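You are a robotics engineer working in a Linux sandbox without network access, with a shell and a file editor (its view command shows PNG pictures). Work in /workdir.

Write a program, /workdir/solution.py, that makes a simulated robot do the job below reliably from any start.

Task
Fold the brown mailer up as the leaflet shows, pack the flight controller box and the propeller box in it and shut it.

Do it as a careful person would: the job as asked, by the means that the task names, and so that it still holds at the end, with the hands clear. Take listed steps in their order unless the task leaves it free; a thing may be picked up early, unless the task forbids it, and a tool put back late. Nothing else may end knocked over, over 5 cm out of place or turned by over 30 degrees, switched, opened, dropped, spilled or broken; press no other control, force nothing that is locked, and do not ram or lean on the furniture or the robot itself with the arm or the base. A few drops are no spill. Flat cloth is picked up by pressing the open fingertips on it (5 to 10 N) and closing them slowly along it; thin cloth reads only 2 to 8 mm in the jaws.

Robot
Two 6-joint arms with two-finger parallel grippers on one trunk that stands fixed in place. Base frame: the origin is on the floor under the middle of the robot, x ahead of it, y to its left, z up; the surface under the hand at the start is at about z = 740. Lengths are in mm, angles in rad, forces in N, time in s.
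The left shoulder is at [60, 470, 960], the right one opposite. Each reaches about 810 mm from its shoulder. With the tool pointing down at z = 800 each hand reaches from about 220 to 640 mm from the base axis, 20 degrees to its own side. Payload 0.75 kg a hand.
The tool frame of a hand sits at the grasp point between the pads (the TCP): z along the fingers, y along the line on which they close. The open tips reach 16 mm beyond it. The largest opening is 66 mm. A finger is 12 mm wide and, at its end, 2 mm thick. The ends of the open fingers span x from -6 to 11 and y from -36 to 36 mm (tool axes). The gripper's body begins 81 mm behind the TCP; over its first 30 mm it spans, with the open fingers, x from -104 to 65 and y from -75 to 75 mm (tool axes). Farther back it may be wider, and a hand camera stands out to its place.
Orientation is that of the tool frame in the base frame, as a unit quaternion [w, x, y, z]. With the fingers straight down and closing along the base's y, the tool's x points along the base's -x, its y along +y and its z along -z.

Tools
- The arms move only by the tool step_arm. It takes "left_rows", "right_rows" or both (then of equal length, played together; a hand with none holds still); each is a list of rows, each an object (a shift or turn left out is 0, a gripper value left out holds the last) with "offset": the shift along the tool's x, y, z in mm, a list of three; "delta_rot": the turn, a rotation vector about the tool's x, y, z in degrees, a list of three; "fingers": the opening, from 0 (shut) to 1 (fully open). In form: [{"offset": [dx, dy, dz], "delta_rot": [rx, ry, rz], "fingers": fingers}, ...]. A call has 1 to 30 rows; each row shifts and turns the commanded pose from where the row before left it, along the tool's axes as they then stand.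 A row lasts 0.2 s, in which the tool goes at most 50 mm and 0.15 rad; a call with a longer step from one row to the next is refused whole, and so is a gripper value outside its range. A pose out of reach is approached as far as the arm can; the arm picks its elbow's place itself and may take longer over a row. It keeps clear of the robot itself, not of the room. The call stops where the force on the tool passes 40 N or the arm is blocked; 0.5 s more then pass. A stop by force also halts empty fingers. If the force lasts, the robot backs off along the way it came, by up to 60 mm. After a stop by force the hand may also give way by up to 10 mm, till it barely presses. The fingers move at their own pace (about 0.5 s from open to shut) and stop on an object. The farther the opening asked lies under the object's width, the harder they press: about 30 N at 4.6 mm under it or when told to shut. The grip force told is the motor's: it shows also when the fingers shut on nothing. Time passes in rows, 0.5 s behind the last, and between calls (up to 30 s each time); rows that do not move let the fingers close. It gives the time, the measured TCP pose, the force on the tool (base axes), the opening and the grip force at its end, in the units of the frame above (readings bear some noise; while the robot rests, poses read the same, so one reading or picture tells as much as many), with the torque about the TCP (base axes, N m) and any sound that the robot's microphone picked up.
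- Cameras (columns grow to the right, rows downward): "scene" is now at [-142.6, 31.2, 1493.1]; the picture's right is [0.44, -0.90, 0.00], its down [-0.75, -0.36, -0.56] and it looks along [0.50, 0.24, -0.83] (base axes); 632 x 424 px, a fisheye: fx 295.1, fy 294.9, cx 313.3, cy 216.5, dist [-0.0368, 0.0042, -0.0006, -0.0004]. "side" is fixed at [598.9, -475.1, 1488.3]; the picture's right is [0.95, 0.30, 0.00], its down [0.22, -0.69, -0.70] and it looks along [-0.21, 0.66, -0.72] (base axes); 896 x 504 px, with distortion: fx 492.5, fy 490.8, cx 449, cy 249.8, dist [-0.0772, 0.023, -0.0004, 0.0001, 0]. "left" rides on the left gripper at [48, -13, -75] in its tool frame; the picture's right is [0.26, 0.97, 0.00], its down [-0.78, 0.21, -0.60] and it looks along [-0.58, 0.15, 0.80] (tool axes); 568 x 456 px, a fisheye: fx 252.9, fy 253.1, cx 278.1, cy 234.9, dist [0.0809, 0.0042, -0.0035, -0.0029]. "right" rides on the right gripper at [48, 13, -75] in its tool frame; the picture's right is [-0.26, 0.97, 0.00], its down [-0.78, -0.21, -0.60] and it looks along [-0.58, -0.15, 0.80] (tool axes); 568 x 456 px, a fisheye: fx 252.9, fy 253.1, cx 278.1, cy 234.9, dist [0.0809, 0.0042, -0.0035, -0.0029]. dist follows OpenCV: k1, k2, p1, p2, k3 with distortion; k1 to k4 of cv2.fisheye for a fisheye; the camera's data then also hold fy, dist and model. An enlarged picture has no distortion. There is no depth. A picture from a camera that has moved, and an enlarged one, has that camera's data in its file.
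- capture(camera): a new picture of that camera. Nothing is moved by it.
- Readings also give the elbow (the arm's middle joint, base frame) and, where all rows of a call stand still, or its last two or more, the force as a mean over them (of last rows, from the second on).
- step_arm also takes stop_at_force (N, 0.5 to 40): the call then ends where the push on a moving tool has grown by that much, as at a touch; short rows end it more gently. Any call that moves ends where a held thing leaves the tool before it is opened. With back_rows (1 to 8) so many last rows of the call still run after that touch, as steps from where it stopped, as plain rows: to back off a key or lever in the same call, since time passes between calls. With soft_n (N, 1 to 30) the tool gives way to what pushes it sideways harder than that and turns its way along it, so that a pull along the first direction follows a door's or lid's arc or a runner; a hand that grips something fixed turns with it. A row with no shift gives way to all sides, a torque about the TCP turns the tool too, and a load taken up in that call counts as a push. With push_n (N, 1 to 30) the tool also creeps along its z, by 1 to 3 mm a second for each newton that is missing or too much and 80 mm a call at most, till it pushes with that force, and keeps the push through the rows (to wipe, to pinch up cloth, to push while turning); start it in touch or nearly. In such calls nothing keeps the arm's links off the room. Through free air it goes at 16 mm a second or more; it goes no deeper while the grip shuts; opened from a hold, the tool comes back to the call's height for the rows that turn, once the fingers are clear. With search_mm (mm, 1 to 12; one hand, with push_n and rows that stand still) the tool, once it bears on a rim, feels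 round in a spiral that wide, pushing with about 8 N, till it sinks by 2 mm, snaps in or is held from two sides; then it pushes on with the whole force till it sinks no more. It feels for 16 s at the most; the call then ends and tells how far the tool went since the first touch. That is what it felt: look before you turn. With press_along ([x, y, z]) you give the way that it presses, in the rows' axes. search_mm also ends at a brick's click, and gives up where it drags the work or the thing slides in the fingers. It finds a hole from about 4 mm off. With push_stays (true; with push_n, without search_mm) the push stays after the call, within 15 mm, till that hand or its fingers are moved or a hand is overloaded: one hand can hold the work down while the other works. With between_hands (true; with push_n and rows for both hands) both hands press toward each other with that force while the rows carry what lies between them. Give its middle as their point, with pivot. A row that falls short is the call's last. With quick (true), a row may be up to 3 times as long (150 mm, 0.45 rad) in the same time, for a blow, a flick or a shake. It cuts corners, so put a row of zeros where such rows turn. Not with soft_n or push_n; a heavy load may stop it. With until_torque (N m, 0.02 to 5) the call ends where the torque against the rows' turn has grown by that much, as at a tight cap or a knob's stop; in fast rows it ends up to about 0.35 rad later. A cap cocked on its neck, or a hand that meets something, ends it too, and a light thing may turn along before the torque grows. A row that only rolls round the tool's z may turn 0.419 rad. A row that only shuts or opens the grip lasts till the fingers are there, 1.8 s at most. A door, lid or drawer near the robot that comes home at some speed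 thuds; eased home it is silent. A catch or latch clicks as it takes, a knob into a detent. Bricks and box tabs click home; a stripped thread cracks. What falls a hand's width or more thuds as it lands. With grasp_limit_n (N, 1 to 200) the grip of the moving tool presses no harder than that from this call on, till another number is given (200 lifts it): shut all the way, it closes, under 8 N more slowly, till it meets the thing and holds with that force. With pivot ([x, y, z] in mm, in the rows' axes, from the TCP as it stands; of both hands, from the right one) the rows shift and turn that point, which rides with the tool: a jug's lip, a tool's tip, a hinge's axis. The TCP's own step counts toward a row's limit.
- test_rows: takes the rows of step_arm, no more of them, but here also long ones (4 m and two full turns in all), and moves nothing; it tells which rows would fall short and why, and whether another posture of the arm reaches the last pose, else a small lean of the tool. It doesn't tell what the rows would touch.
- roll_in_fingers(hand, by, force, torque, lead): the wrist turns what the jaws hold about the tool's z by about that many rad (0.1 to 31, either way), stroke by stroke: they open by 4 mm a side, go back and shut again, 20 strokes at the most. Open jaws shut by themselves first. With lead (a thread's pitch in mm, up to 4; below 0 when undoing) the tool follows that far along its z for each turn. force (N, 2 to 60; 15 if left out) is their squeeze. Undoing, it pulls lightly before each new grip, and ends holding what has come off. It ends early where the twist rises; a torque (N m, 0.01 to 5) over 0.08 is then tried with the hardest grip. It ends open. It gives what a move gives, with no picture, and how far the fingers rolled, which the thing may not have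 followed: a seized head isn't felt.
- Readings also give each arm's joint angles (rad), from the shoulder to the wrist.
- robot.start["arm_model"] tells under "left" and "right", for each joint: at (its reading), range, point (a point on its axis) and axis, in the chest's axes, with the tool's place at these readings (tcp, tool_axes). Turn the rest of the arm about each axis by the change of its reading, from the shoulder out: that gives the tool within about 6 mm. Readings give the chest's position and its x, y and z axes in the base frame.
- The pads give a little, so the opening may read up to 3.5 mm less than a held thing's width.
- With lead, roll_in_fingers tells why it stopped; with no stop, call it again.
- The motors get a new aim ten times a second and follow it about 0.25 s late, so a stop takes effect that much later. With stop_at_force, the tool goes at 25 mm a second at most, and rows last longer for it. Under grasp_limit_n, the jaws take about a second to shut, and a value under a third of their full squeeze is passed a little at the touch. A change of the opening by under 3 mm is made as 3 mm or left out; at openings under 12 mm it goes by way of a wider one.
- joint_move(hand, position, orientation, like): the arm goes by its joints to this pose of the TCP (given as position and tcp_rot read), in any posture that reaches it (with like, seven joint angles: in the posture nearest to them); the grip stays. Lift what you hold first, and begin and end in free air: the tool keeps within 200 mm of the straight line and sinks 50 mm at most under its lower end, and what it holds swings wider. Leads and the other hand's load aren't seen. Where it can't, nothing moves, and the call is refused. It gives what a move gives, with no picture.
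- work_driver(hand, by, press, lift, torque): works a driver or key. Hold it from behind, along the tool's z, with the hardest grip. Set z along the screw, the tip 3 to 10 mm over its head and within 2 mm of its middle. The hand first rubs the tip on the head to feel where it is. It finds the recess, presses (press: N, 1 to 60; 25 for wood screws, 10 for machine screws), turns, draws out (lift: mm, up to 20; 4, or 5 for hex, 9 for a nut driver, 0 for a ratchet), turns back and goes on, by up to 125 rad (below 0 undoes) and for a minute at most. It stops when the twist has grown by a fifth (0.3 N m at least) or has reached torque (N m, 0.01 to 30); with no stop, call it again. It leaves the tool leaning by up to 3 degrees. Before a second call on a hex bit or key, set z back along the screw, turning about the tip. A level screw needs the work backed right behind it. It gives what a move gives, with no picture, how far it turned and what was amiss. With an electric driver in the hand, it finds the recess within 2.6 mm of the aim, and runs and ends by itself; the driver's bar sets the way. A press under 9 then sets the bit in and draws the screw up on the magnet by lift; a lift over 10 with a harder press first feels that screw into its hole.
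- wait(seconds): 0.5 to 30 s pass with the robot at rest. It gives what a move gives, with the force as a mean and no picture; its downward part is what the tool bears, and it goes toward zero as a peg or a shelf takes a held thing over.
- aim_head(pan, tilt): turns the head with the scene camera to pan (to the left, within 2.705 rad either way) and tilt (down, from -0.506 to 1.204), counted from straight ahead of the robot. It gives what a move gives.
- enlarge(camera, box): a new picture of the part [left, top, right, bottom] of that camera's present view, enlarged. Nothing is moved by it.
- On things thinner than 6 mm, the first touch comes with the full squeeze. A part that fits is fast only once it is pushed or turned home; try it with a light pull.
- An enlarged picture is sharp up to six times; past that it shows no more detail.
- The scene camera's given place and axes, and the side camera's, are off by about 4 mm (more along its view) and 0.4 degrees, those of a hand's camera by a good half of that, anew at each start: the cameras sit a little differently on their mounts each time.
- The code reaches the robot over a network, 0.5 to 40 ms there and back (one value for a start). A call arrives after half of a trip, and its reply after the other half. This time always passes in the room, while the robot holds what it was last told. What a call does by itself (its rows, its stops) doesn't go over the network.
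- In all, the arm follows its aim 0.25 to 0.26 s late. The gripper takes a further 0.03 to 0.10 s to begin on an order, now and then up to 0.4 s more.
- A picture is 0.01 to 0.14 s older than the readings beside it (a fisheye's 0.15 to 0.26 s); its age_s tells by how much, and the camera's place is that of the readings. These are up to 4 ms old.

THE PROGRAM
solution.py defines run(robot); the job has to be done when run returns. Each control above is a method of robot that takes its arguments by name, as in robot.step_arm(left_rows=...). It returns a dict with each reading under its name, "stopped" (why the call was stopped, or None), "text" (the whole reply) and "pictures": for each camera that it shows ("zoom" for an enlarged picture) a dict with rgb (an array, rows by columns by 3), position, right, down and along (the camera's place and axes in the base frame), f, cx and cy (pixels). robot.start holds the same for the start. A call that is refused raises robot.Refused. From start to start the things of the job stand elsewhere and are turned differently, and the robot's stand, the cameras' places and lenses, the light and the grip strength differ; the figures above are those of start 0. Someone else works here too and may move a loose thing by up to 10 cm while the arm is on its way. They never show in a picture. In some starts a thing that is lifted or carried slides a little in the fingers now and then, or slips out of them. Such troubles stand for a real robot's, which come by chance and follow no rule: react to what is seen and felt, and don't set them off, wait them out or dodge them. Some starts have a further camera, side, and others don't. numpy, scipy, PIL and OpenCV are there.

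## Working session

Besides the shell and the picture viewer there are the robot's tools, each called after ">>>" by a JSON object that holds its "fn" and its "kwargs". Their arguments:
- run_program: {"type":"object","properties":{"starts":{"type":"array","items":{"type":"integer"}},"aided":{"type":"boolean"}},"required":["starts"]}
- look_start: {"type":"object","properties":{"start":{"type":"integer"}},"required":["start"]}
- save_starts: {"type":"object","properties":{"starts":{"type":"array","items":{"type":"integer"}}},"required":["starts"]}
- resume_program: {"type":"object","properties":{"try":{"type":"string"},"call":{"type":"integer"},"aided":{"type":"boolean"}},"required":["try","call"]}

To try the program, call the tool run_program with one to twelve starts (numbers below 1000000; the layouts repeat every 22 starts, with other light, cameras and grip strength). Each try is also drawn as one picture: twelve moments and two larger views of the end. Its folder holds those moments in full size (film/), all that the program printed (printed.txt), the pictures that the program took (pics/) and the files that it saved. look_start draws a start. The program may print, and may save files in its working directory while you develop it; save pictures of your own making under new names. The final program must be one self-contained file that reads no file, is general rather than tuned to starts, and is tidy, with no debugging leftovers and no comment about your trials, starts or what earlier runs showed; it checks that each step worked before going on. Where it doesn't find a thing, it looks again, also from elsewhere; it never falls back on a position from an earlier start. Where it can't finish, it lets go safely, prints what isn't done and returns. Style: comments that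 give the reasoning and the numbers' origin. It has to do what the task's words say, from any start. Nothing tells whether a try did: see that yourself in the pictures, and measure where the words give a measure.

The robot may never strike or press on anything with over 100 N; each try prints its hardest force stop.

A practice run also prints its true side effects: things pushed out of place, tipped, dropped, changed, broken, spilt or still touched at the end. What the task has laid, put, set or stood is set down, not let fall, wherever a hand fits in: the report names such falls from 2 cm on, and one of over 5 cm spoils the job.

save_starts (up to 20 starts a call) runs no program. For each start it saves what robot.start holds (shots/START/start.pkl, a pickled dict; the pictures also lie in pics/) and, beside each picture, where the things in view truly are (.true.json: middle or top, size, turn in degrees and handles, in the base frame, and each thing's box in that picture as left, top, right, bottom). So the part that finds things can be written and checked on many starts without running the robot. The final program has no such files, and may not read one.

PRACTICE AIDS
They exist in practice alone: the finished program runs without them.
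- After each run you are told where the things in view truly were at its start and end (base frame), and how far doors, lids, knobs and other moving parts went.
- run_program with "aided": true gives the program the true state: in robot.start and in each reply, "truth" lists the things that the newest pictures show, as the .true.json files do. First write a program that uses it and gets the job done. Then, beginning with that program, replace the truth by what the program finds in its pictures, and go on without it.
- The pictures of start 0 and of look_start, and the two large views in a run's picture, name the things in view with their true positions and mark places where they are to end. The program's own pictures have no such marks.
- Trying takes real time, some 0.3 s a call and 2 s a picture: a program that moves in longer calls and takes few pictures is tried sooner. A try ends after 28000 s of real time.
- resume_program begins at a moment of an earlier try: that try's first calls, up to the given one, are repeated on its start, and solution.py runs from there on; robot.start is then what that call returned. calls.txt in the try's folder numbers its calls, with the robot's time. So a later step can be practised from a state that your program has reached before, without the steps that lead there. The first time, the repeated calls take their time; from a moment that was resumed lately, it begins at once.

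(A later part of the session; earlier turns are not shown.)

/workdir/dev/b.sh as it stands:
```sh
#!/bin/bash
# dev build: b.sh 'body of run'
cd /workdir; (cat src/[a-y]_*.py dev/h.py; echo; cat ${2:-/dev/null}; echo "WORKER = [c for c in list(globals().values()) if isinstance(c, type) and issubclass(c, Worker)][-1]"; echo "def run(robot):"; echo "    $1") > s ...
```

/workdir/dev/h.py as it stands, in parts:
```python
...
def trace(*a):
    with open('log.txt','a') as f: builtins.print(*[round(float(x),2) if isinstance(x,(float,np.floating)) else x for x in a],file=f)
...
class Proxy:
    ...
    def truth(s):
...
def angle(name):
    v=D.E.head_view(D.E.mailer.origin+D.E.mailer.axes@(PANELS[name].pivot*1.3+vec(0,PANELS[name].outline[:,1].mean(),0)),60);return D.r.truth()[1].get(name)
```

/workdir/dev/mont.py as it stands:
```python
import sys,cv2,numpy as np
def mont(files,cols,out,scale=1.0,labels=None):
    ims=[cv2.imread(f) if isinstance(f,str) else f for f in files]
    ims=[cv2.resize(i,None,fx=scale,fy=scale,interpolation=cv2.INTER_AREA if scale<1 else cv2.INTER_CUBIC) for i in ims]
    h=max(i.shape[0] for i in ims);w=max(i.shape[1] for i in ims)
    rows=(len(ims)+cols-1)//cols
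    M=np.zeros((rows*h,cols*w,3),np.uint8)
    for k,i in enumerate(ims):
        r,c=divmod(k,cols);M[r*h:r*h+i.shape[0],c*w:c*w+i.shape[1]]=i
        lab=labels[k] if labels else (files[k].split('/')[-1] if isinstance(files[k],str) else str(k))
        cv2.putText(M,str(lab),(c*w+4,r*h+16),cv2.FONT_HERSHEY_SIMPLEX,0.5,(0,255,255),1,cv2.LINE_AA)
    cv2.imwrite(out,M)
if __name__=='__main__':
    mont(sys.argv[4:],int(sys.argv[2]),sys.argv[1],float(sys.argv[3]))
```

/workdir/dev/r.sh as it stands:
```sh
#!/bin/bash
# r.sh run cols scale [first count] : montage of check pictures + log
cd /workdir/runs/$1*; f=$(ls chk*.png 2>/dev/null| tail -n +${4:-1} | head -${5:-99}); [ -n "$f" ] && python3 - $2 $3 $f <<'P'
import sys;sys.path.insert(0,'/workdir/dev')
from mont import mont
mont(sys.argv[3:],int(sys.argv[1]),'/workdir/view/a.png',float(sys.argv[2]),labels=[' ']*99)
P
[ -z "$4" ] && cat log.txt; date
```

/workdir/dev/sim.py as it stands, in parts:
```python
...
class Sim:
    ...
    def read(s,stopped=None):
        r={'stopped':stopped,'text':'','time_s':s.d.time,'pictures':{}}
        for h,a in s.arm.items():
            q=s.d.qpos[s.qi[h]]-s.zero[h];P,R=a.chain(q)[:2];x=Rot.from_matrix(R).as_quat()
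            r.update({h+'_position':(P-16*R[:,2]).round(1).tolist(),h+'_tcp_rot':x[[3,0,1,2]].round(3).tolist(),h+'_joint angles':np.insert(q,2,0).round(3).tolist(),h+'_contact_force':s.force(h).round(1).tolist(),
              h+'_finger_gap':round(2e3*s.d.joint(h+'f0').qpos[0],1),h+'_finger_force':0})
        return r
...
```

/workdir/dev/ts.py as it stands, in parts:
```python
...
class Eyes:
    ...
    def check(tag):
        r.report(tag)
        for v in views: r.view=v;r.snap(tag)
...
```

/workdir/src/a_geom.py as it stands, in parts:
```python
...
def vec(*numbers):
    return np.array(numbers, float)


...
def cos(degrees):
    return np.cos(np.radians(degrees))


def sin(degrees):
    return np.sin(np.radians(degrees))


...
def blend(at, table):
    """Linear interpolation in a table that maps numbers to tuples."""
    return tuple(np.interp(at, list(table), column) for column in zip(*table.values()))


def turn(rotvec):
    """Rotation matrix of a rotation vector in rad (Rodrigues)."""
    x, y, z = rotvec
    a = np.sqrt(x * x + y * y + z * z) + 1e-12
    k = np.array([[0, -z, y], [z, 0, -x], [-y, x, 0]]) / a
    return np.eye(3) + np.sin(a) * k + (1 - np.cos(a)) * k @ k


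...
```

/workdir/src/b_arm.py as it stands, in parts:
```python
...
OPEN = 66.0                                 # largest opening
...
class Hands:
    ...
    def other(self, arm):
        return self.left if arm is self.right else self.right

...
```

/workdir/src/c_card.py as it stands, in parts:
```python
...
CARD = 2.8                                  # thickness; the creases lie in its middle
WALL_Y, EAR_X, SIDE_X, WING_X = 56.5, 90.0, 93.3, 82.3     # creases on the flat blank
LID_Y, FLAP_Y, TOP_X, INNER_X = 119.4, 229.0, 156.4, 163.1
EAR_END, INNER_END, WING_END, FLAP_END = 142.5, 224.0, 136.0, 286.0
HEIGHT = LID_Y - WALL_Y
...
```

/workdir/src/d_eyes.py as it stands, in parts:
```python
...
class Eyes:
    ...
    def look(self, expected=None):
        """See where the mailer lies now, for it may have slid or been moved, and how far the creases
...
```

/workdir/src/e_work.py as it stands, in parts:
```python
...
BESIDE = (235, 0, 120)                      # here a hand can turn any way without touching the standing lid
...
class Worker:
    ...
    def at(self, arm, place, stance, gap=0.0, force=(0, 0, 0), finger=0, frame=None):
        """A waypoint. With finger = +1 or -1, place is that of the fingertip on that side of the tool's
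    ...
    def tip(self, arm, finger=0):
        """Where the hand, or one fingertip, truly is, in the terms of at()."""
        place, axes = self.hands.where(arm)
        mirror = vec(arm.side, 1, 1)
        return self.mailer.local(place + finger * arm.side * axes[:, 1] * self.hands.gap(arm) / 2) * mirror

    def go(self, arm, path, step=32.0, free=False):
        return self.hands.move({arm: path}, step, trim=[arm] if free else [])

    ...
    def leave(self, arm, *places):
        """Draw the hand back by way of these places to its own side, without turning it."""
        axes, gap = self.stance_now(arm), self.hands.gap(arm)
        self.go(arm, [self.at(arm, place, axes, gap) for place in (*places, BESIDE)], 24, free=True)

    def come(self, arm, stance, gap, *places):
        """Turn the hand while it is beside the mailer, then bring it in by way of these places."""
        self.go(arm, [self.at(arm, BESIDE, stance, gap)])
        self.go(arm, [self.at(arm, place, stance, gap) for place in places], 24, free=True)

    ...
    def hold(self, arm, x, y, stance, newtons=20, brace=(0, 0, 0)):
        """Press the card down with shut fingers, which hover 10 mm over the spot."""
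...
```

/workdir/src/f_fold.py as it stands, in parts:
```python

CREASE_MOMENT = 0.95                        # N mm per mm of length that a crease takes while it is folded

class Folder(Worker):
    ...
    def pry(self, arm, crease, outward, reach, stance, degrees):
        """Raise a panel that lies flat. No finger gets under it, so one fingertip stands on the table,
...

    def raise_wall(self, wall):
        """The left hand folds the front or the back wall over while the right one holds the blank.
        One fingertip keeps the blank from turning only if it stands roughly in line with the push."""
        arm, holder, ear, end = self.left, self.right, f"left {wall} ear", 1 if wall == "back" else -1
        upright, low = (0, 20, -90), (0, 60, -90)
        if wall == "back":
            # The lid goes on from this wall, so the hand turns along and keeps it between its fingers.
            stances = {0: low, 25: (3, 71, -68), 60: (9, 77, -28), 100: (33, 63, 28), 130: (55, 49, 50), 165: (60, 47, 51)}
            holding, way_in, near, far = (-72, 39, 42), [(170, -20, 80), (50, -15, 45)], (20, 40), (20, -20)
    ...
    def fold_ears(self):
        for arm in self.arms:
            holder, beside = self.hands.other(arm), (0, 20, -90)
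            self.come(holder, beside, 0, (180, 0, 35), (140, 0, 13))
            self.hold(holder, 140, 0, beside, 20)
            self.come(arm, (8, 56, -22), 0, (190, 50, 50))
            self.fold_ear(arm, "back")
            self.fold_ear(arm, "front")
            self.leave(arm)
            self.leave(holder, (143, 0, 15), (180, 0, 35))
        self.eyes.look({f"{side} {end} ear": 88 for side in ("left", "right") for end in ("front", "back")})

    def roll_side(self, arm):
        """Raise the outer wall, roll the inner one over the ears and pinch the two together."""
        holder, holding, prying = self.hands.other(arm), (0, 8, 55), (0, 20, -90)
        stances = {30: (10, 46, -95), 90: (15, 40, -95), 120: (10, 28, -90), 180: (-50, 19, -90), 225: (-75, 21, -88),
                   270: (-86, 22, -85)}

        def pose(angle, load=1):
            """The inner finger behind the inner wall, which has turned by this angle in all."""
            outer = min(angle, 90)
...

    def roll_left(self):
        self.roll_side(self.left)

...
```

>>> {"fn": "resume_program", "kwargs": {"try": "032_start7", "call": 140, "aided": true}}

```text
start 7: the program ran to its end; ended at 438 s after 99 calls; force stops 0; side effects: none; picture: runs/035_start7/film.png
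truly, at the start (base frame, mm): brown mailer middle [339.0, 153.0, 741.0], turned -92.0 degrees; flight controller box middle [507.0, -133.0, 749.0], turned 0.0 degrees; brown mailer inside top [343.0, 153.0, 743.0], turned -92.0 degrees; propeller box middle [360.0, 479.0, 749.0], turned 1.0 degrees; brown mailer right wall top middle [333.0, -7.0, 741.0], turned to 0.0 degrees (shut 90.0, open 0.0); brown mailer right inner wall middle [331.0, -41.0, 741.0], turned to 0.0 degrees (shut 90.0, open 0.0); brown mailer right outer wall middle [334.0, 28.0, 741.0], turned to -0.0 degrees (shut 90.0, open 0.0); brown mailer left inner wall middle [347.0, 347.0, 741.0], turned to 0.0 degrees (shut 90.0, open 0.0); brown mailer right back ear middle [421.0, 35.0, 741.0], turned to 0.0 degrees (shut 90.0, open 0.0); brown mailer left wall top middle [346.0, 313.0, 741.0], turned to 0.0 degrees (shut 90.0, open 0.0); brown mailer right front ear middle [248.0, 42.0, 741.0], turned to -0.0 degrees (shut 90.0, open 0.0); brown mailer left outer wall middle [344.0, 278.0, 741.0], turned to -0.0 degrees (shut 90.0, open 0.0); brown mailer left back ear middle [431.0, 264.0, 741.0], turned to 0.0 degrees (shut 90.0, open 0.0); brown mailer right lid wing middle [510.0, 41.0, 741.0], turned to 0.0 degrees (shut 90.0, open 0.0); brown mailer left front ear middle [257.0, 272.0, 741.0], turned to -0.0 degrees (shut 90.0, open 0.0); brown mailer back wall middle [427.0, 150.0, 741.0], turned to -0.0 degrees (shut 90.0, open 0.0)
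truly, at the end (base frame, mm): brown mailer middle [376.0, 83.0, 741.0], turned -94.0 degrees; flight controller box middle [507.0, -133.0, 749.0], turned 0.0 degrees; brown mailer inside top [380.0, 83.0, 743.0], turned -94.0 degrees; propeller box middle [360.0, 479.0, 749.0], turned 1.0 degrees; brown mailer right inner wall middle [361.0, -110.0, 743.0], turned to -0.7 degrees (shut 90.0, open 0.0); brown mailer left inner wall middle [391.0, 277.0, 743.0], turned to -1.4 degrees (shut 90.0, open 0.0); brown mailer right wall top middle [364.0, -76.0, 743.0], turned to -1.0 degrees (shut 90.0, open 0.0); brown mailer left wall top middle [388.0, 243.0, 742.0], turned to 2.8 degrees (shut 90.0, open 0.0); small white pack middle [378.0, -243.0, 749.0], turned -86.0 degrees; small blue pack middle [298.0, -243.0, 749.0], turned -88.0 degrees; brown mailer right outer wall middle [367.0, -41.0, 742.0], turned to 1.7 degrees (shut 90.0, open 0.0); brown mailer right lid wing middle [478.0, -30.0, 847.0], turned to 0.1 degrees (shut 90.0, open 0.0); brown mailer left outer wall middle [386.0, 208.0, 742.0], turned to 0.2 degrees (shut 90.0, open 0.0); brown mailer left lid wing middle [494.0, 180.0, 847.0], turned to -0.6 degrees (shut 90.0, open 0.0); brown mailer right front ear middle [325.0, -3.0, 779.0], turned to 90.2 degrees (shut 90.0, open 0.0); brown mailer right back ear middle [417.0, -8.0, 780.0], turned to 94.0 degrees (shut 90.0, open 0.0)
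truly, parts that move: brown mailer right wall top turns from 90 (shut) to 0 (open) degrees: 0 at the start, -1 to 1.2 on the way, -1 at the end; brown mailer right inner wall turns from 90 (shut) to 0 (open) degrees: 0 at the start, -0.7 to 0.1 on the way, -0.7 at the end; brown mailer right outer wall turns from 90 (shut) to 0 (open) degrees: -0 at the start, -0.1 to 1.7 on the way, 1.7 at the end; brown mailer left inner wall turns from 90 (shut) to 0 (open) degrees: 0 at the start, -1.6 to 0.1 on the way, -1.4 at the end; brown mailer right back ear turns from 90 (shut) to 0 (open) degrees: 0 at the start, -1 to 172 on the way, 94 at the end; brown mailer left wall top turns from 90 (shut) to 0 (open) degrees: 0 at the start, 0 to 5.6 on the way, 2.8 at the end; brown mailer right front ear turns from 90 (shut) to 0 (open) degrees: -0 at the start, -23.2 to 172 on the way, 90.2 at the end; brown mailer left outer wall turns from 90 (shut) to 0 (open) degrees: -0 at the start, -6.7 to 0.7 on the way, 0.2 at the end
```

```bash
cd /workdir; dev/r.sh 035 6 0.55 | cut -c1-230
```

```text
hold [143.   -2.7   1.9]
[pushed] M[381.0, 84.0, 741.0] y-94.0 t0 LBE=172 back=63 RFE=-10 LFE=-2  | l [50 62 26] e[1 8 4] F[ 2 -3 2] g0 | r [143 -3  2] e[-0 0 0] F[-1 1 22] g0
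[ear] M[381.0, 84.0, 741.0] y-94.0 t0 RFE=-10 LBE=93 LFE=-2  | l [157 37 44] e[-0 3 2] F[-1 -0 -3] g0 | r [143 -3  2] e[-0 0 0] F[-1 2 22] g0
[pushed] M[381.0, 84.0, 741.0] y-94.0 t0 LFE=172 front=68 RFE=-10 LBE=93 back=63  | l [ 49 -48 21] e[ 1 3 -1] F[1 0 2] g0 | r [143 -3  2] e[-0 -0 0] F[-1 2 21] g0
[ear] M[381.0, 84.0, 741.0] y-94.0 t0 RFE=-10 LFE=95 LBE=93 front=69  | l [155 -34 41] e[-2 -2 -1] F[-1 2 -4] g0 | r [143 -3  2] e[-0 -0 0] F[-1 2 22] g0
hold [142.2  -2.5   3.3]
[pushed] M[379.0, 82.0, 741.0] y-94.0 t0 RBE=172 back=62 LFE=95 LBE=93 front=69  | l [143 -3  3] e[ 0 -0 -0] F[-4 3 19] g0 | r [49 58 22] e[1 5 0] F[ 4 -3 2] g0
[ear] M[379.0, 82.0, 741.0] y-94.0 t0 LFE=95 RBE=94 LBE=93 RFE=-10  | l [143 -3  3] e[ 0 -0 -0] F[-3 4 20] g0 | r [157 36 42] e[-0 1 -0] F[-3 3 -3] g0
[pushed] M[379.0, 83.0, 742.0] y-94.0 t0 RFE=172 front=63 LFE=95 LBE=93 RBE=94 back=62  | l [143 -3  3] e[ 1 -1 -0] F[-2 3 20] g0 | r [ 44 -53 24] e[-5 -2 2] F[ 3 -1 2] g0
[ear] M[379.0, 83.0, 741.0] y-94.0 t0 LFE=95 RFE=95 LBE=93 RBE=94 front=69  | l [143 -3  3] e[ 1 -1 -0] F[-2 3 19] g0 | r [152 -33 43] e[-5 -2 1] F[-2 2 -2] g0
look 0.45 [376.9  92. ] -93.96 front=87 back=77 LFE=100 LBE=98 RFE=94 RBE=92
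== stage fold_ears call 181 t341 real 111
hold [ 42.6 -12.    2.2]
edge 0.94 [219.8  -1.1   2.2]
[pried] M[378.0, 84.0, 741.0] y-94.0 t0 RFE=95 front=69 RBE=94 back=62 LFE=95 LBE=93 LT=3 LI=-2  | l [146 -2 110] e[-4 -2 -1] F[ 0 0 -3] g30 | r [ 44 -12  2] e[ 1 0 -0] F[-2 2 22] g0
[free] M[378.0, 84.0, 741.0] y-94.0 t0 RFE=95 LI=-2 front=69 RBE=94 back=62 LT=3 LFE=95 LBE=93  | l [232  1 30] e[0 0 0] F[-0 -3 2] g0 | r [ 44 -12  2] e[ 1 0 -0] F[-2 1 22] g0
[90] M[378.0, 84.0, 741.0] y-94.0 t0 RFE=95 front=69 RBE=94 back=62 LFE=95 LBE=93 LT=3  | l [ 91 -2 116] e[-4 -2 1] F[ 2 -3 2] g0 | r [ 44 -12  2] e[ 1 0 -0] F[-3 1 22] g0
[180] M[378.0, 84.0, 741.0] y-94.0 t0 LFE=95 RFE=95 LBE=93 front=69 RBE=94 back=62 LT=3 LI=-2  | l [75 0 64] e[ 1 -0 -1] F[ 3 -3 2] g60 | r [ 44 -12  2] e[ 1 0 -0] F[-2 0 21] g0
[230] M[378.0, 84.0, 741.0] y-94.0 t0 LFE=95 LBE=93 RFE=95 front=69 RBE=94 LT=3 back=62 LI=-2  | l [83 3 30] e[ 6 2 -3] F[0 0 1] g40 | r [ 44 -12  2] e[ 1 0 -0] F[-2 1 22] g0
[270] M[378.0, 84.0, 741.0] y-94.0 t0 LFE=82 LBE=93 RFE=95 LT=3 front=70 RBE=94 back=62  | l [97 3 20] e[ 7 3 -1] F[0 1 1] g12 | r [ 44 -12  2] e[ 1 0 -0] F[-2 2 21] g0
[pinch] M[378.0, 84.0, 741.0] y-94.0 t0 LFE=84 LBE=93 RFE=95 front=69 LT=3 RBE=94 back=62  | l [91 4 21] e[1 4 1] F[1 1 2] g0 | r [ 44 -12  2] e[ 1 0 -0] F[-2 1 22] g0
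[open] M[378.0, 84.0, 741.0] y-94.0 t0 LFE=84 LBE=93 RFE=95 front=69 LT=3 RBE=94 back=62  | l [89 2 21] e[-1 2 1] F[ 1 -2 2] g30 | r [ 44 -12  2] e[ 1 0 -0] F[-2 1 22] g0
[rolled] M[377.0, 82.0, 741.0] y-94.0 t0 LT=3 RBE=94 LFE=84  | l [234 -0 121] e[ 0 -0 -0] F[-2 3 -1] g30 | r [233  1 122] e[0 0 0] F[-4 3 -2] g0
== stage roll_left call 210 t389 real 170
hold [ 42.4 -10.6   4.1]
edge -0.06 [227.2  -0.6  -0.4]
[pried] M[377.0, 82.0, 741.0] y-94.0 t0 LFE=84 LBE=93 front=69 back=63 LT=3 RFE=95 RBE=94 RO=2  | l [ 44 -10  4] e[ 1 0 -0] F[-2 0 21] g0 | r [151 -4 115] e[-3 -4 -1] F[ 4 -3 -1] g30
[free] M[377.0, 82.0, 741.0] y-94.0 t0 LFE=84 LBE=93 front=69 back=63 LT=3 RO=2 RFE=95  | l [ 44 -10  4] e[ 1 0 -0] F[-2 -1 21] g0 | r [231 -0 31] e[0 0 0] F[ 2 -3 2] g0
[90] M[377.0, 82.0, 741.0] y-94.0 t0 LFE=84 LBE=93 front=69 back=63 RFE=95 RBE=94 LT=3 RO=2  | l [ 44 -10  4] e[ 1 0 -0] F[-2 0 21] g0 | r [ 92 -4 116] e[-3 -4 1] F[ 4 -3 0] g0
[180] M[377.0, 82.0, 741.0] y-94.0 t0 LFE=84 RFE=95 RBE=94 LBE=93 front=69 RO=2 back=63 LT=3  | l [ 44 -10  4] e[ 1 0 -0] F[-1 -1 21] g0 | r [75 -2 60] e[ 1 -3 -4] F[ 5 -2 1] g60
[230] M[377.0, 82.0, 741.0] y-94.0 t0 RFE=95 RBE=94 LFE=84 RO=2 LBE=93 front=69 back=63 LT=3  | l [ 44 -10  4] e[ 1 0 -0] F[-1 0 21] g0 | r [83 4 29] e[ 6 3 -4] F[ 4 -2 1] g40
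[270] M[377.0, 82.0, 741.0] y-94.0 t0 RFE=92 RO=2 RBE=94 LFE=84 LBE=93 front=69 back=63 LT=3  | l [ 44 -10  4] e[ 1 0 -0] F[-2 0 20] g0 | r [96 5 18] e[ 6 5 -2] F[-1 -0 0] g12
[pinch] M[377.0, 82.0, 741.0] y-94.0 t0 RFE=90 RBE=94 RO=2 LFE=84 LBE=93 front=67 back=63 LT=3  | l [ 44 -10  4] e[ 1 0 -0] F[-1 -0 20] g0 | r [91 4 20] e[ 1 4 -0] F[4 1 1] g0
[open] M[377.0, 82.0, 741.0] y-94.0 t0 RFE=90 RBE=94 RO=2 LFE=84 LBE=93 front=69 back=63 LT=3  | l [ 44 -10  4] e[ 1 0 -0] F[-2 0 20] g0 | r [88 1 21] e[-2 1 1] F[ 6 -2 1] g30
[rolled] M[376.0, 83.0, 741.0] y-94.0 t0 LT=3 RO=2 RFE=90 RBE=94  | l [234 -1 119] e[0 0 0] F[-0 1 -2] g0 | r [236 -1 119] e[ 1 -0 -0] F[-4 3 -2] g30
== stage roll_right call 239 t438 real 229
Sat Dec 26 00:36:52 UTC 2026
```

View /workdir/view/a.png

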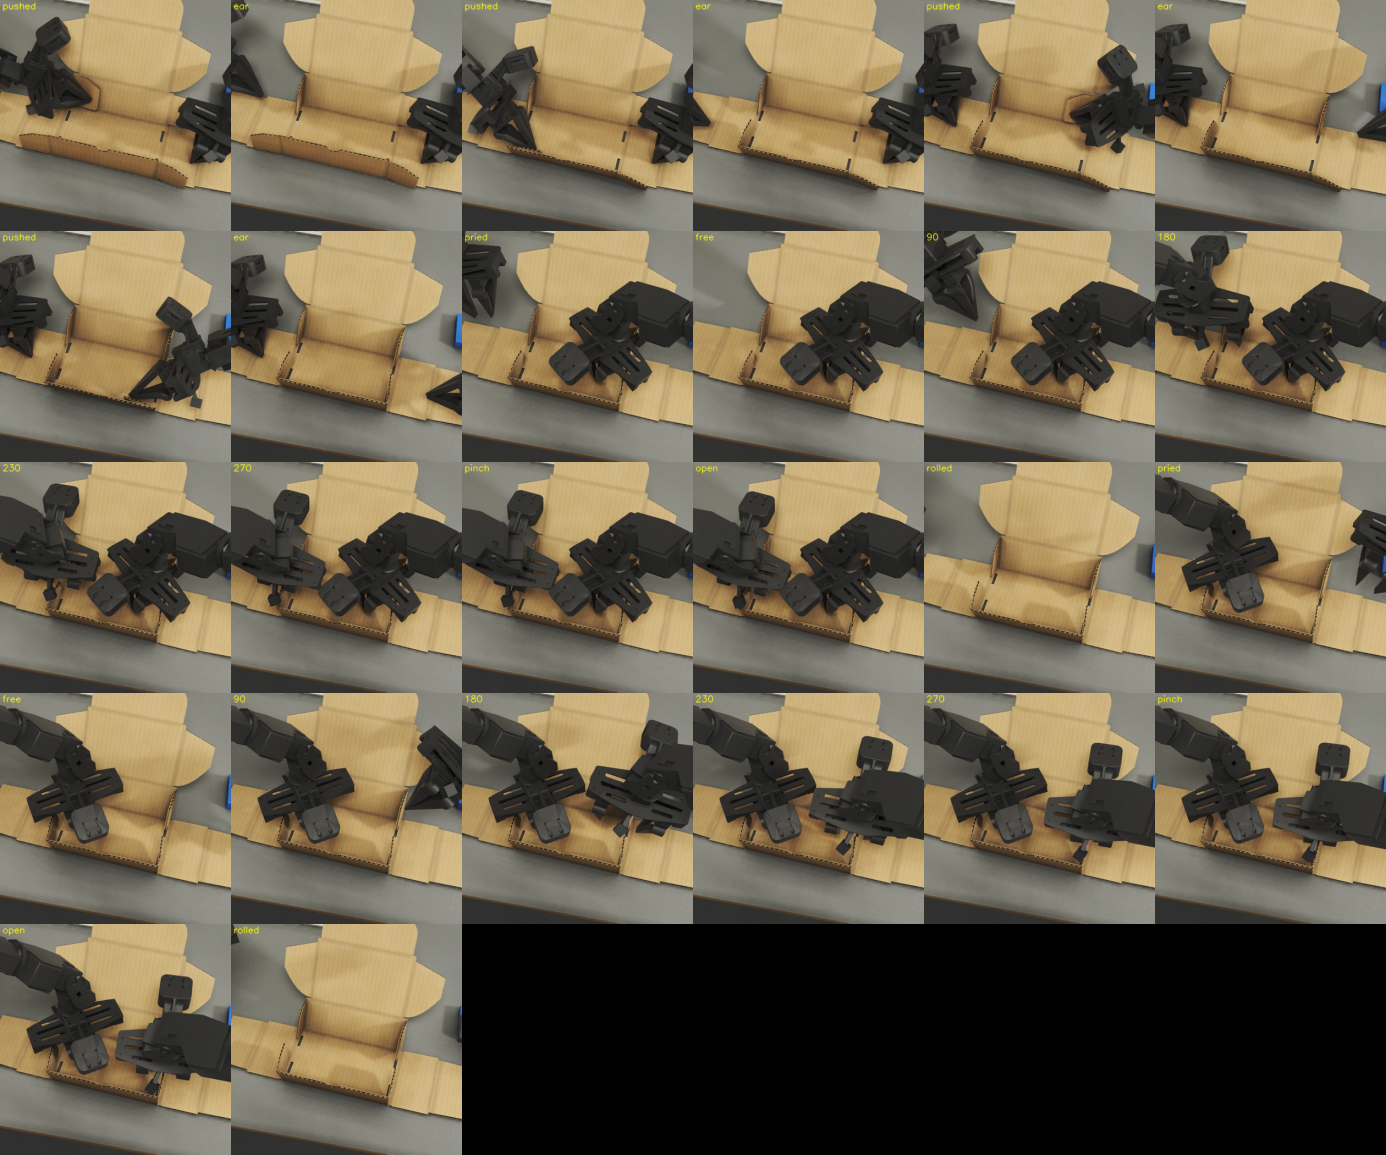

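```bash
cd /workdir; grep -h "look\|\[out" runs/032_start7/log.txt | cut -c1-150; cat > /tmp/x.py <<'E'
def trial(arm,y=0,lean=20,down=2,push=8,keep=6,step=7,gap=30,top=7,reach=130.7):
    F=D.F;stance=(0,lean,-90);crease=vec(SIDE_X,y,0)
    def pose(radius,angle,force,lift=0.): return F.at(arm,crease+radius*(X*cos(angle)+Z*sin(angle))+lift*Z,stance,gap,force,-1)
    F.go(arm,[pose(reach+10,0,0*Z,25)],20);F.go(arm,[pose(reach+10,0,0*Z,11)],16,free=True)
    F.go(arm,[pose(reach+10,0,-4*Z)],4);t0=F.tip(arm,-1);crease[2]=t0[2]
    F.go(arm,[pose(reach+10,0,-down*Z-2*X),pose(reach,0,-down*Z-push*X)],3);t1=F.tip(arm,-1);radius=t1[0]-SIDE_X
    F.go(arm,[pose(radius,a,-keep*X+Z) for a in(0,3,top)],step);t2=F.tip(arm,-1)
    angle(arm.name+' inner');A=D.r.truth()[1]
    trace(arm.name[0],f'y{y} lean{lean} down{down} push{push} keep{keep} step{step}',t0,t1,t2,[A.get(arm.name+' '+n) for n in('outer','top','inner')])
    F.go(arm,[pose(reach+14,top,0*Z)],10)
def ex():
    F=D.F
    D.E.look({'front':69,'back':62})
    for arm in F.arms:
        holder=D.H.other(arm);holding=(0,8,55)
        F.come(holder,holding,0,(170,-15,100),(40,-15,90),(40,-10,13));F.hold(holder,40,-10,holding);F.come(arm,(0,20,-90),30,(235,0,50))
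        for k in({},dict(push=14,keep=12),dict(push=6,keep=3),dict(lean=8,gap=50),dict(lean=35),dict(step=1.5),dict(y=30,reach=134),dict(down=6,push=12)): trial(arm,**k)
        F.leave(arm,(240,0,50));F.leave(holder,(40,-10,15),(40,-15,90),(170,-15,100))
E
dev/b.sh "Dev(robot,1500,'/workdir/runs/035_start7/st_fold_ears.pkl').do(ex)" /tmp/x.py
```

```text
look 0.76 [337.8 159.7] -92.28 {'front': 1, 'back': 0, 'lid': 1, 'flap': 0, 'left front ear': 0, 'left back ear': 0, 'left outer': 0, 'left top': -1, 
look 0.81 [372.4 101.2] -89.11 {'front': 0, 'back': 0, 'lid': 1, 'flap': 0, 'left front ear': 0, 'left back ear': 0, 'left outer': 0, 'left top': 0, '
look 0.81 [375.7  91.2] -89.76 {'front': 1, 'back': 0, 'lid': 0, 'flap': -1, 'left front ear': 0, 'left back ear': 0, 'left outer': 0, 'left top': 0, 
look 0.8 [377.2  93.2] -91.06 {'front': 1, 'back': 0, 'lid': 0, 'flap': -1, 'left front ear': 0, 'left back ear': 0, 'left outer': 0, 'left top': 0, '
look 0.82 [378.1  92.3] -91.85 {'front': 1, 'back': 0, 'lid': 0, 'flap': -1, 'left front ear': 0, 'left back ear': 3, 'left outer': 0, 'left top': -1,
look 0.83 [378.5  91.6] -92.3 {'front': 1, 'back': 0, 'lid': 1, 'flap': 0, 'left front ear': 0, 'left back ear': 20, 'left outer': 0, 'left top': -1, 
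[out] M[377.0, 86.0, 742.0] y-91.0 t0 LBE=-3  | l [234 -3 119] e[ 0 -1 0] F[-0 3 -3] g66 | r [224 -0 131] e[0 0 0] F[-2 2 -2] g0
look 0.72 [375.3  92.1] -90.96 {'front': 1, 'back': 80, 'lid': -2, 'flap': 1, 'left front ear': 0, 'left back ear': -3, 'left outer': 0, 'left top': -
look 0.67 [374.9  91.7] -90.61 {'front': 1, 'back': 80, 'lid': -2, 'flap': 2, 'left front ear': 16, 'left back ear': -2, 'left outer': 1, 'left top': 
[out] M[380.0, 83.0, 741.0] y-94.0 t0 LFE=-2 RFE=-10  | l [232  1 119] e[0 1 1] F[ 1 0 -3] g66 | r [232 -1 121] e[0 0 0] F[-5 2 -1] g0
look 0.73 [378.9  89.7] -93.91 {'front': 84, 'back': 78, 'lid': -2, 'flap': 2, 'left front ear': -3, 'left back ear': -2, 'left outer': 0, 'left top':
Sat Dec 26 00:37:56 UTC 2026
```

>>> {"fn": "resume_program", "kwargs": {"try": "035_start7", "call": 181, "aided": true}}

```text
start 7: the program ran to its end; ended at 503 s after 129 calls; force stops 2, the hardest at 40 N; side effects: none; picture: runs/036_start7/film.png
truly, at the start (base frame, mm): brown mailer middle [339.0, 153.0, 741.0], turned -92.0 degrees; flight controller box middle [507.0, -133.0, 749.0], turned 0.0 degrees; brown mailer inside top [343.0, 153.0, 743.0], turned -92.0 degrees; propeller box middle [360.0, 479.0, 749.0], turned 1.0 degrees; brown mailer right wall top middle [333.0, -7.0, 741.0], turned to 0.0 degrees (shut 90.0, open 0.0); brown mailer right inner wall middle [331.0, -41.0, 741.0], turned to 0.0 degrees (shut 90.0, open 0.0); brown mailer right outer wall middle [334.0, 28.0, 741.0], turned to -0.0 degrees (shut 90.0, open 0.0); brown mailer left inner wall middle [347.0, 347.0, 741.0], turned to 0.0 degrees (shut 90.0, open 0.0); brown mailer right back ear middle [421.0, 35.0, 741.0], turned to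 0.0 degrees (shut 90.0, open 0.0); brown mailer left wall top middle [346.0, 313.0, 741.0], turned to 0.0 degrees (shut 90.0, open 0.0); brown mailer right front ear middle [248.0, 42.0, 741.0], turned to -0.0 degrees (shut 90.0, open 0.0); brown mailer left outer wall middle [344.0, 278.0, 741.0], turned to -0.0 degrees (shut 90.0, open 0.0); brown mailer left back ear middle [431.0, 264.0, 741.0], turned to 0.0 degrees (shut 90.0, open 0.0); brown mailer right lid wing middle [510.0, 41.0, 741.0], turned to 0.0 degrees (shut 90.0, open 0.0); brown mailer left front ear middle [257.0, 272.0, 741.0], turned to -0.0 degrees (shut 90.0, open 0.0); brown mailer back wall middle [427.0, 150.0, 741.0], turned to -0.0 degrees (shut 90.0, open 0.0)
truly, at the end (base frame, mm): brown mailer middle [390.0, 115.0, 741.0], turned -96.0 degrees; flight controller box middle [507.0, -133.0, 749.0], turned 0.0 degrees; brown mailer inside top [394.0, 115.0, 743.0], turned -96.0 degrees; propeller box middle [360.0, 479.0, 749.0], turned 1.0 degrees; brown mailer left inner wall middle [411.0, 308.0, 742.0], turned to 0.4 degrees (shut 90.0, open 0.0); small white pack middle [378.0, -243.0, 749.0], turned -86.0 degrees; brown mailer right inner wall middle [368.0, -77.0, 743.0], turned to 1.1 degrees (shut 90.0, open 0.0); brown mailer left wall top middle [408.0, 274.0, 742.0], turned to 0.3 degrees (shut 90.0, open 0.0); brown mailer left lid wing middle [508.0, 208.0, 848.0], turned to -0.7 degrees (shut 90.0, open 0.0); brown mailer left front ear middle [356.0, 210.0, 779.0], turned to 88.7 degrees (shut 90.0, open 0.0); small blue pack middle [298.0, -243.0, 749.0], turned -88.0 degrees; brown mailer left back ear middle [446.0, 198.0, 779.0], turned to 92.8 degrees (shut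 90.0, open 0.0); brown mailer left outer wall middle [404.0, 240.0, 742.0], turned to 0.0 degrees (shut 90.0, open 0.0); brown mailer right wall top middle [372.0, -43.0, 742.0], turned to 1.0 degrees (shut 90.0, open 0.0); small blue pack middle [378.0, -295.0, 749.0], turned -92.0 degrees; small red pack middle [298.0, -295.0, 749.0], turned -87.0 degrees
truly, parts that move: brown mailer right wall top turns from 90 (shut) to 0 (open) degrees: 0 at the start, -1.1 to 5.4 on the way, 1 at the end; brown mailer right inner wall turns from 90 (shut) to 0 (open) degrees: 0 at the start, -1.2 to 5.2 on the way, 1.1 at the end; brown mailer right outer wall turns from 90 (shut) to 0 (open) degrees: -0 at the start, -0.1 to 3 on the way, 0.1 at the end; brown mailer left inner wall turns from 90 (shut) to 0 (open) degrees: 0 at the start, 0 to 7.3 on the way, 0.4 at the end; brown mailer right back ear turns from 90 (shut) to 0 (open) degrees: 0 at the start, -0.9 to 172 on the way, 93.6 at the end; brown mailer left wall top turns from 90 (shut) to 0 (open) degrees: 0 at the start, 0 to 6.4 on the way, 0.3 at the end; brown mailer right front ear turns from 90 (shut) to 0 (open) degrees: -0 at the start, -9.7 to 172 on the way, 94.3 at the end; brown mailer left outer wall turns from 90 (shut) to 0 (open) degrees: -0 at the start, -0.1 to 4.9 on the way, 0 at the end
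```

```bash
cd /workdir; dev/r.sh 036 6 0.55 | cut -c1-230
```

```text
look 0.7 [375.3  90.1] -93.88 front=67 back=64 lid=-3 LFE=98 LBE=95 RFE=95 RBE=94
hold [ 42.6 -12.    2.1]
l y0 lean20 down2 push8 keep6 step7 [234.3  -0.2   1.1] [222.2  -1.1   2. ] [220.7   1.1  16.5] [2.9, 4.4, 4.1]
l y0 lean20 down2 push14 keep12 step7 [234.9  -2.2   0.7] [218.3  -2.3   2.6] [216.3  -0.7  16.1] [-0.0, 6.4, 7.3]
l y0 lean20 down2 push6 keep3 step7 [233.5  -3.8   0.6] [218.5  -3.    1. ] [218.1  -3.1  12.8] [3.3, 2.2, 1.9]
l y0 lean8 down2 push8 keep6 step7 [234.8  -0.9   0.4] [218.8  -1.3   0.6] [217.9  -1.4  12.7] [2.7, 3.3, 3.1]
l y0 lean35 down2 push8 keep6 step7 [233.8  -0.2   1.5] [217.9  -1.3   2.3] [216.5   1.   15.5] [2.1, 4.5, 4.3]
l y0 lean20 down2 push8 keep6 step1.5 [234.7  -0.2   0.9] [221.1  -2.5   1.1] [220.1  -1.3  14.6] [2.1, 4.0, 3.9]
l y30 lean20 down2 push8 keep6 step7 [236.9  28.5   0.7] [217.2  25.7   1.1] [216.3  27.7  12.1] [2.8, 2.4, 2.2]
  STOP call 241 stopped in row 5 (left hand): the force on the tool passed its limit at 40 N (the readings are from after the stop); the commanded pose is now the measured one
l y0 lean20 down6 push12 keep6 step7 [235.6  -2.9   0.5] [220.6  -2.1   0.9] [214.4   2.9  21. ] [4.9, 4.6, 4.3]
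hold [ 42.9 -11.4   3.8]
r y0 lean20 down2 push8 keep6 step7 [234.4  -3.8  -0.1] [230.9  -1.5  -0.2] [228.3  -0.4  18.1] [3.0, 5.4, 5.2]
  STOP call 263 stopped in row 5 (left hand): the force on the tool passed its limit at 40 N (the readings are from after the stop); the commanded pose is now the measured one
r y0 lean20 down2 push14 keep12 step7 [236.8  -1.8  -0.4] [224.2  -1.8   0. ] [196.3  -8.9  29. ] [0.9, -0.9, -0.9]
r y0 lean20 down2 push6 keep3 step7 [236.5  -0.3  -0.1] [212.6  -7.2  -0.3] [204.2  -2.2  16.6] [0.4, -0.3, -0.4]
r y0 lean8 down2 push8 keep6 step7 [237.5  -1.8  -0.9] [207.5 -11.5   1.2] [192.6  -8.6  17.2] [0.3, -0.3, -0.4]
r y0 lean35 down2 push8 keep6 step7 [236.4  -1.3   0.7] [209.2  -9.2   4.8] [195.6  -5.7  20.4] [0.3, -0.3, -0.4]
r y0 lean20 down2 push8 keep6 step1.5 [235.7  -2.2   0. ] [208.6 -10.3   2.5] [192.5  -5.4  19.1] [0.3, -0.3, -0.4]
r y30 lean20 down2 push8 keep6 step7 [239.7  29.    0.1] [208.8  17.1   0.9] [191.8  20.8  18.6] [0.5, -0.0, -0.2]
r y0 lean20 down6 push12 keep6 step7 [235.7  -4.1  -0.2] [201.8 -17.6   1.5] [187.2  -4.8  17.8] [0.1, 1.0, 1.1]
== stage ex call 310 t503 real 188
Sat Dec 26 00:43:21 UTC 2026
```

```bash
cd /workdir; python3 - <<'E'
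s=open('src/f_fold.py').read()
a=s.index('    def pry');b=s.index('    def raise_wall')
s=s[:a]+'''    def pry(self, arm, crease, reach, attempt):
        """Raise a flat panel, which ends `reach` mm beyond its crease, by 50 degrees. No finger gets under
        it, so the outer fingertip stands on the table, pushes against the panel's edge and takes it along by
        friction. Too light a foot climbs the edge, too heavy a one sticks to the table: attempts differ."""
        down, push = ((3, 7), (5, 9), (2, 6), (7, 11))[attempt % 4]

        def pose(radius, angle, force, lift=0.0):
            return self.at(arm, crease + radius * (X * cos(angle) + Z * sin(angle)) + lift * Z, PRYING, 50, force, -1)

        self.go(arm, [pose(reach + 8, 0, 0 * Z, 40), pose(reach + 8, 0, 0 * Z, 11)], 16, free=True)
        self.go(arm, [pose(reach + 8, 0, -4 * Z)], 4)
        crease = vec(crease[0], crease[1], self.tip(arm, -1)[2])
        self.go(arm, [pose(reach + 8, 0, -down * Z - 2 * X), pose(reach, 0, -down * Z - push * X)], 3)
        trace("edge", crease[2], self.tip(arm, -1) - reach * X - crease)
        radius = self.tip(arm, -1)[0] - crease[0]
        self.go(arm, [pose(radius, a, Z - np.interp(a, (38, 56), (5, 0)) * (X * cos(a) + Z * sin(a)))
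                      for a in (0, 3, *range(8, 51, 6))], 7)

'''+s[b:]
s=s.replace("CREASE_MOMENT = 0.95 ","PRYING = (0, 11, -90)                       # the lean keeps the inner finger off the card\nCREASE_MOMENT = 0.95 ")
a=s.index('    def roll_side');b=s.index('    def roll_left')
s=s[:a]+'''    def roll_side(self, arm, attempt=0):
        """Raise the outer wall, roll the inner one over the ears and pinch the two together."""
        holder, holding = self.hands.other(arm), (0, 8, 55)
        stances = {50: PRYING, 60: (5, 28, -90), 160: (5, 30, -90), 165: (-50, 19, -90), 225: (-75, 21, -88),
                   270: (-86, 22, -85)}

        def pose(outer, inner, gap, finger):
            """A fingertip behind the inner wall, 44 mm from its crease; both creases of the wall's top
            share the inner wall's turn."""
            place, angle = vec(SIDE_X, 0, CARD / 2), outer + inner
            for length, toward in ((HEIGHT, outer), (INNER_X - TOP_X, outer + inner / 2), (44, angle), (2, angle - 90)):
                place += length * vec(cos(toward), 0, sin(toward))
            force = (1.2 if outer < 90 else CREASE_MOMENT * 108 / 44) * vec(-sin(angle), 0, cos(angle))
            return self.at(arm, place, blend(angle, stances), min(OPEN, SIDE_X + 3 - place[0]) if gap is None else gap,
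                           force, finger)

        self.come(holder, holding, 0, (170, -15, 100), (40, -15, 90), (40, -10, 13))
        self.hold(holder, 40, -10, holding, 17)
        self.come(arm, PRYING, 50)
        self.pry(arm, vec((TOP_X + INNER_X) / 2, 0, 0), INNER_END - (TOP_X + INNER_X) / 2, attempt)
        check("pried")
        self.go(arm, [pose(outer, 52 - outer / 9, 50, -1) for outer in range(0, 91, 10)], 8)
        check("90")
        # The inner finger takes over, so that the outer one can come down behind the outer wall.
        self.go(arm, [pose(90, inner, 50, -1) for inner in (50, 60, 70)] + [pose(90, 70, gap, -1) for gap in (25, 0, 0)], 8)
        self.go(arm, [pose(90, 75, gap, 1) for gap in (0, 15, 30, 45, 55, 55)], 8)
        check("swapped")
        self.go(arm, [pose(90, inner, None, 1) for inner in range(90, 141, 10)], 6)
        check("140")
        self.go(arm, [pose(90, inner, None, 1) for inner in range(150, 171, 5)], 4)
        check("170")
        pinch = vec(EAR_X, 0, 20)
        self.go(arm, [self.at(arm, pinch, stances[270], gap) for gap in (13, 9, 0, 0, 0, 0, 0)])
        check("pinch")
        self.go(arm, [self.at(arm, pinch, stances[270], 30)] * 3)
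        check("open")
        self.leave(arm, pinch + vec(0, -10, 70), (150, -20, 110))
        self.leave(holder, (40, -10, 15), (40, -15, 90), (170, -15, 100))
        check("rolled")

'''+s[b:]
s=s.replace('''self.eyes.look({f"{side} {end} ear": 88 for side in ("left", "right") for end in ("front", "back")})''','''self.eyes.look({"front": 72, "back": 68} | {f"{side} {end} ear": 92 for side in ("left", "right") for end in ("front", "back")})''')
open('src/f_fold.py','w').write(s)
E
cat > /tmp/x.py <<'E'
def lk(): D.E.look({'front':69,'back':62})
E
dev/b.sh "Dev(robot,1500,'/workdir/runs/035_start7/st_fold_ears.pkl').do(lk,'roll_left',lk,'roll_right')" /tmp/x.py
```

```text
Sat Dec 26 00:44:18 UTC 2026
```

>>> {"fn": "resume_program", "kwargs": {"try": "035_start7", "call": 181, "aided": true}}

```text
start 7: the program ran to its end; ended at 353 s after 7 calls; force stops 0; side effects: mailer is still touched; picture: runs/037_start7/film.png
truly, at the start (base frame, mm): brown mailer middle [339.0, 153.0, 741.0], turned -92.0 degrees; flight controller box middle [507.0, -133.0, 749.0], turned 0.0 degrees; brown mailer inside top [343.0, 153.0, 743.0], turned -92.0 degrees; propeller box middle [360.0, 479.0, 749.0], turned 1.0 degrees; brown mailer right wall top middle [333.0, -7.0, 741.0], turned to 0.0 degrees (shut 90.0, open 0.0); brown mailer right inner wall middle [331.0, -41.0, 741.0], turned to 0.0 degrees (shut 90.0, open 0.0); brown mailer right outer wall middle [334.0, 28.0, 741.0], turned to -0.0 degrees (shut 90.0, open 0.0); brown mailer left inner wall middle [347.0, 347.0, 741.0], turned to 0.0 degrees (shut 90.0, open 0.0); brown mailer right back ear middle [421.0, 35.0, 741.0], turned to 0.0 degrees (shut 90.0, open 0.0); brown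 mailer left wall top middle [346.0, 313.0, 741.0], turned to 0.0 degrees (shut 90.0, open 0.0); brown mailer right front ear middle [248.0, 42.0, 741.0], turned to -0.0 degrees (shut 90.0, open 0.0); brown mailer left outer wall middle [344.0, 278.0, 741.0], turned to -0.0 degrees (shut 90.0, open 0.0); brown mailer left back ear middle [431.0, 264.0, 741.0], turned to 0.0 degrees (shut 90.0, open 0.0); brown mailer right lid wing middle [510.0, 41.0, 741.0], turned to 0.0 degrees (shut 90.0, open 0.0); brown mailer left front ear middle [257.0, 272.0, 741.0], turned to -0.0 degrees (shut 90.0, open 0.0); brown mailer back wall middle [427.0, 150.0, 741.0], turned to -0.0 degrees (shut 90.0, open 0.0)
truly, at the end (base frame, mm): brown mailer middle [377.0, 85.0, 741.0], turned -94.0 degrees; flight controller box middle [507.0, -133.0, 749.0], turned 0.0 degrees; brown mailer inside top [381.0, 84.0, 743.0], turned -94.0 degrees; propeller box middle [360.0, 479.0, 749.0], turned 1.0 degrees; brown mailer right front ear middle [327.0, 0.0, 779.0], turned to 94.9 degrees (shut 90.0, open 0.0); brown mailer front wall middle [309.0, 89.0, 771.0], turned to 68.9 degrees (shut 90.0, open 0.0); brown mailer right back ear middle [419.0, -7.0, 780.0], turned to 94.1 degrees (shut 90.0, open 0.0); brown mailer right outer wall middle [368.0, -40.0, 741.0], turned to 0.0 degrees (shut 90.0, open 0.0); brown mailer back wall middle [448.0, 80.0, 769.0], turned to 61.9 degrees (shut 90.0, open 0.0); brown mailer right wall top middle [366.0, -75.0, 742.0], turned to 1.1 degrees (shut 90.0, open 0.0); brown mailer left front ear middle [339.0, 175.0, 779.0], turned to 94.8 degrees (shut 90.0, open 0.0); brown mailer left inner wall middle [391.0, 278.0, 743.0], turned to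 0.1 degrees (shut 90.0, open 0.0); brown mailer left back ear middle [432.0, 169.0, 780.0], turned to 93.3 degrees (shut 90.0, open 0.0); brown mailer right inner wall middle [364.0, -109.0, 742.0], turned to 0.0 degrees (shut 90.0, open 0.0); brown mailer left wall top middle [388.0, 244.0, 742.0], turned to 0.9 degrees (shut 90.0, open 0.0); brown mailer lid middle [489.0, 77.0, 846.0], turned to -0.2 degrees (shut 90.0, open 0.0)
truly, parts that move: brown mailer right wall top turns from 90 (shut) to 0 (open) degrees: 0 at the start, 0 to 1.1 on the way, 1.1 at the end; brown mailer right inner wall turns from 90 (shut) to 0 (open) degrees: 0 at the start, 0 to 0 on the way, 0 at the end; brown mailer right outer wall turns from 90 (shut) to 0 (open) degrees: -0 at the start, -0 to -0 on the way, 0 at the end; brown mailer left inner wall turns from 90 (shut) to 0 (open) degrees: 0 at the start, 0 to 0.1 on the way, 0.1 at the end; brown mailer right back ear turns from 90 (shut) to 0 (open) degrees: 0 at the start, 0 to 94.1 on the way, 94.1 at the end; brown mailer left wall top turns from 90 (shut) to 0 (open) degrees: 0 at the start, 0 to 0.9 on the way, 0.9 at the end; brown mailer right front ear turns from 90 (shut) to 0 (open) degrees: -0 at the start, -0 to 94.9 on the way, 94.9 at the end; brown mailer left outer wall turns from 90 (shut) to 0 (open) degrees: -0 at the start, -0 to -0 on the way, -0 at the end
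```

```bash
cd /workdir; dev/r.sh 037 8 0.45 | cut -c1-230
```

```text
look 0.71 [375.2  90.2] -93.9 front=67 back=64 lid=-3 LFE=95 LBE=95 RFE=95 RBE=93
== stage lk call 182 t0 real 3
hold [ 42.6 -11.7   2.1]
Traceback (most recent call last):
  File "solution.py", line 951, in roll_side
    self.come(arm, PRYING, 50)
    ~~~~~~~~~^^^^^^^^^^^^^^^^^
  File "solution.py", line 737, in come
    self.go(arm, [self.at(arm, place, stance, gap) for place in places], 24, free=True)
    ~~~~~~~^^^^^^^^^^^^^^^^^^^^^^^^^^^^^^^^^^^^^^^^^^^^^^^^^^^^^^^^^^^^^^^^^^^^^^^^^^^^
  File "solution.py", line 723, in go
    return self.hands.move({arm: path}, step, trim=[arm] if free else [])
           ~~~~~~~~~~~~~~~^^^^^^^^^^^^^^^^^^^^^^^^^^^^^^^^^^^^^^^^^^^^^^^
  File "solution.py", line 242, in move
    for first in range(0, len(rows[arm]), 30):      # a call takes 30 rows
                                   ^^^
UnboundLocalError: cannot access local variable 'arm' where it is not associated with a value

[ERR] M[377.0, 85.0, 741.0] y-94.0 t0 RFE=95 front=69 RBE=94 back=62 LFE=95 LBE=93  | l [236  1 121] e[1 1 1] F[ 1 -1 -2] g50 | r [ 43 -12  2] e[0 0 0] F[-3 2 19] g0
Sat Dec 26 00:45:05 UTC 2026
```

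View /workdir/view/a.png

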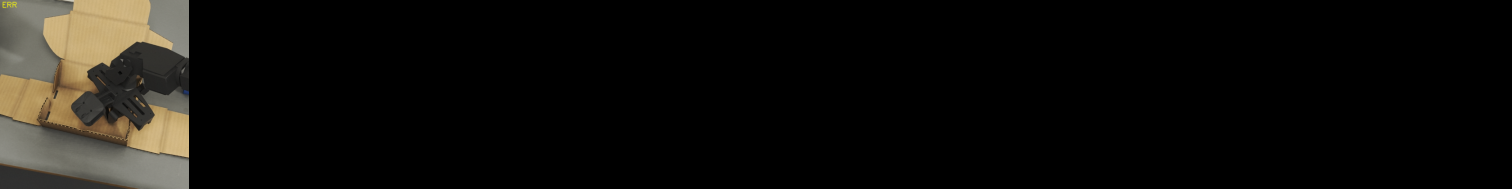

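```bash
cd /workdir; python3 - <<'E'
s=open('src/e_work.py').read()
s=s.replace('''        self.go(arm, [self.at(arm, BESIDE, stance, gap)])
        self.go(arm, [self.at(arm, place, stance, gap) for place in places], 24, free=True)''','''        self.go(arm, [self.at(arm, place, stance, gap) for place in (BESIDE, *places)], 28, free=True)''')
open('src/e_work.py','w').write(s)
E
dev/b.sh "Dev(robot,1500,'/workdir/runs/035_start7/st_fold_ears.pkl').do(lk,'roll_left',lk,'roll_right')" /tmp/x.py
```

```text
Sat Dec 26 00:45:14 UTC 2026
```

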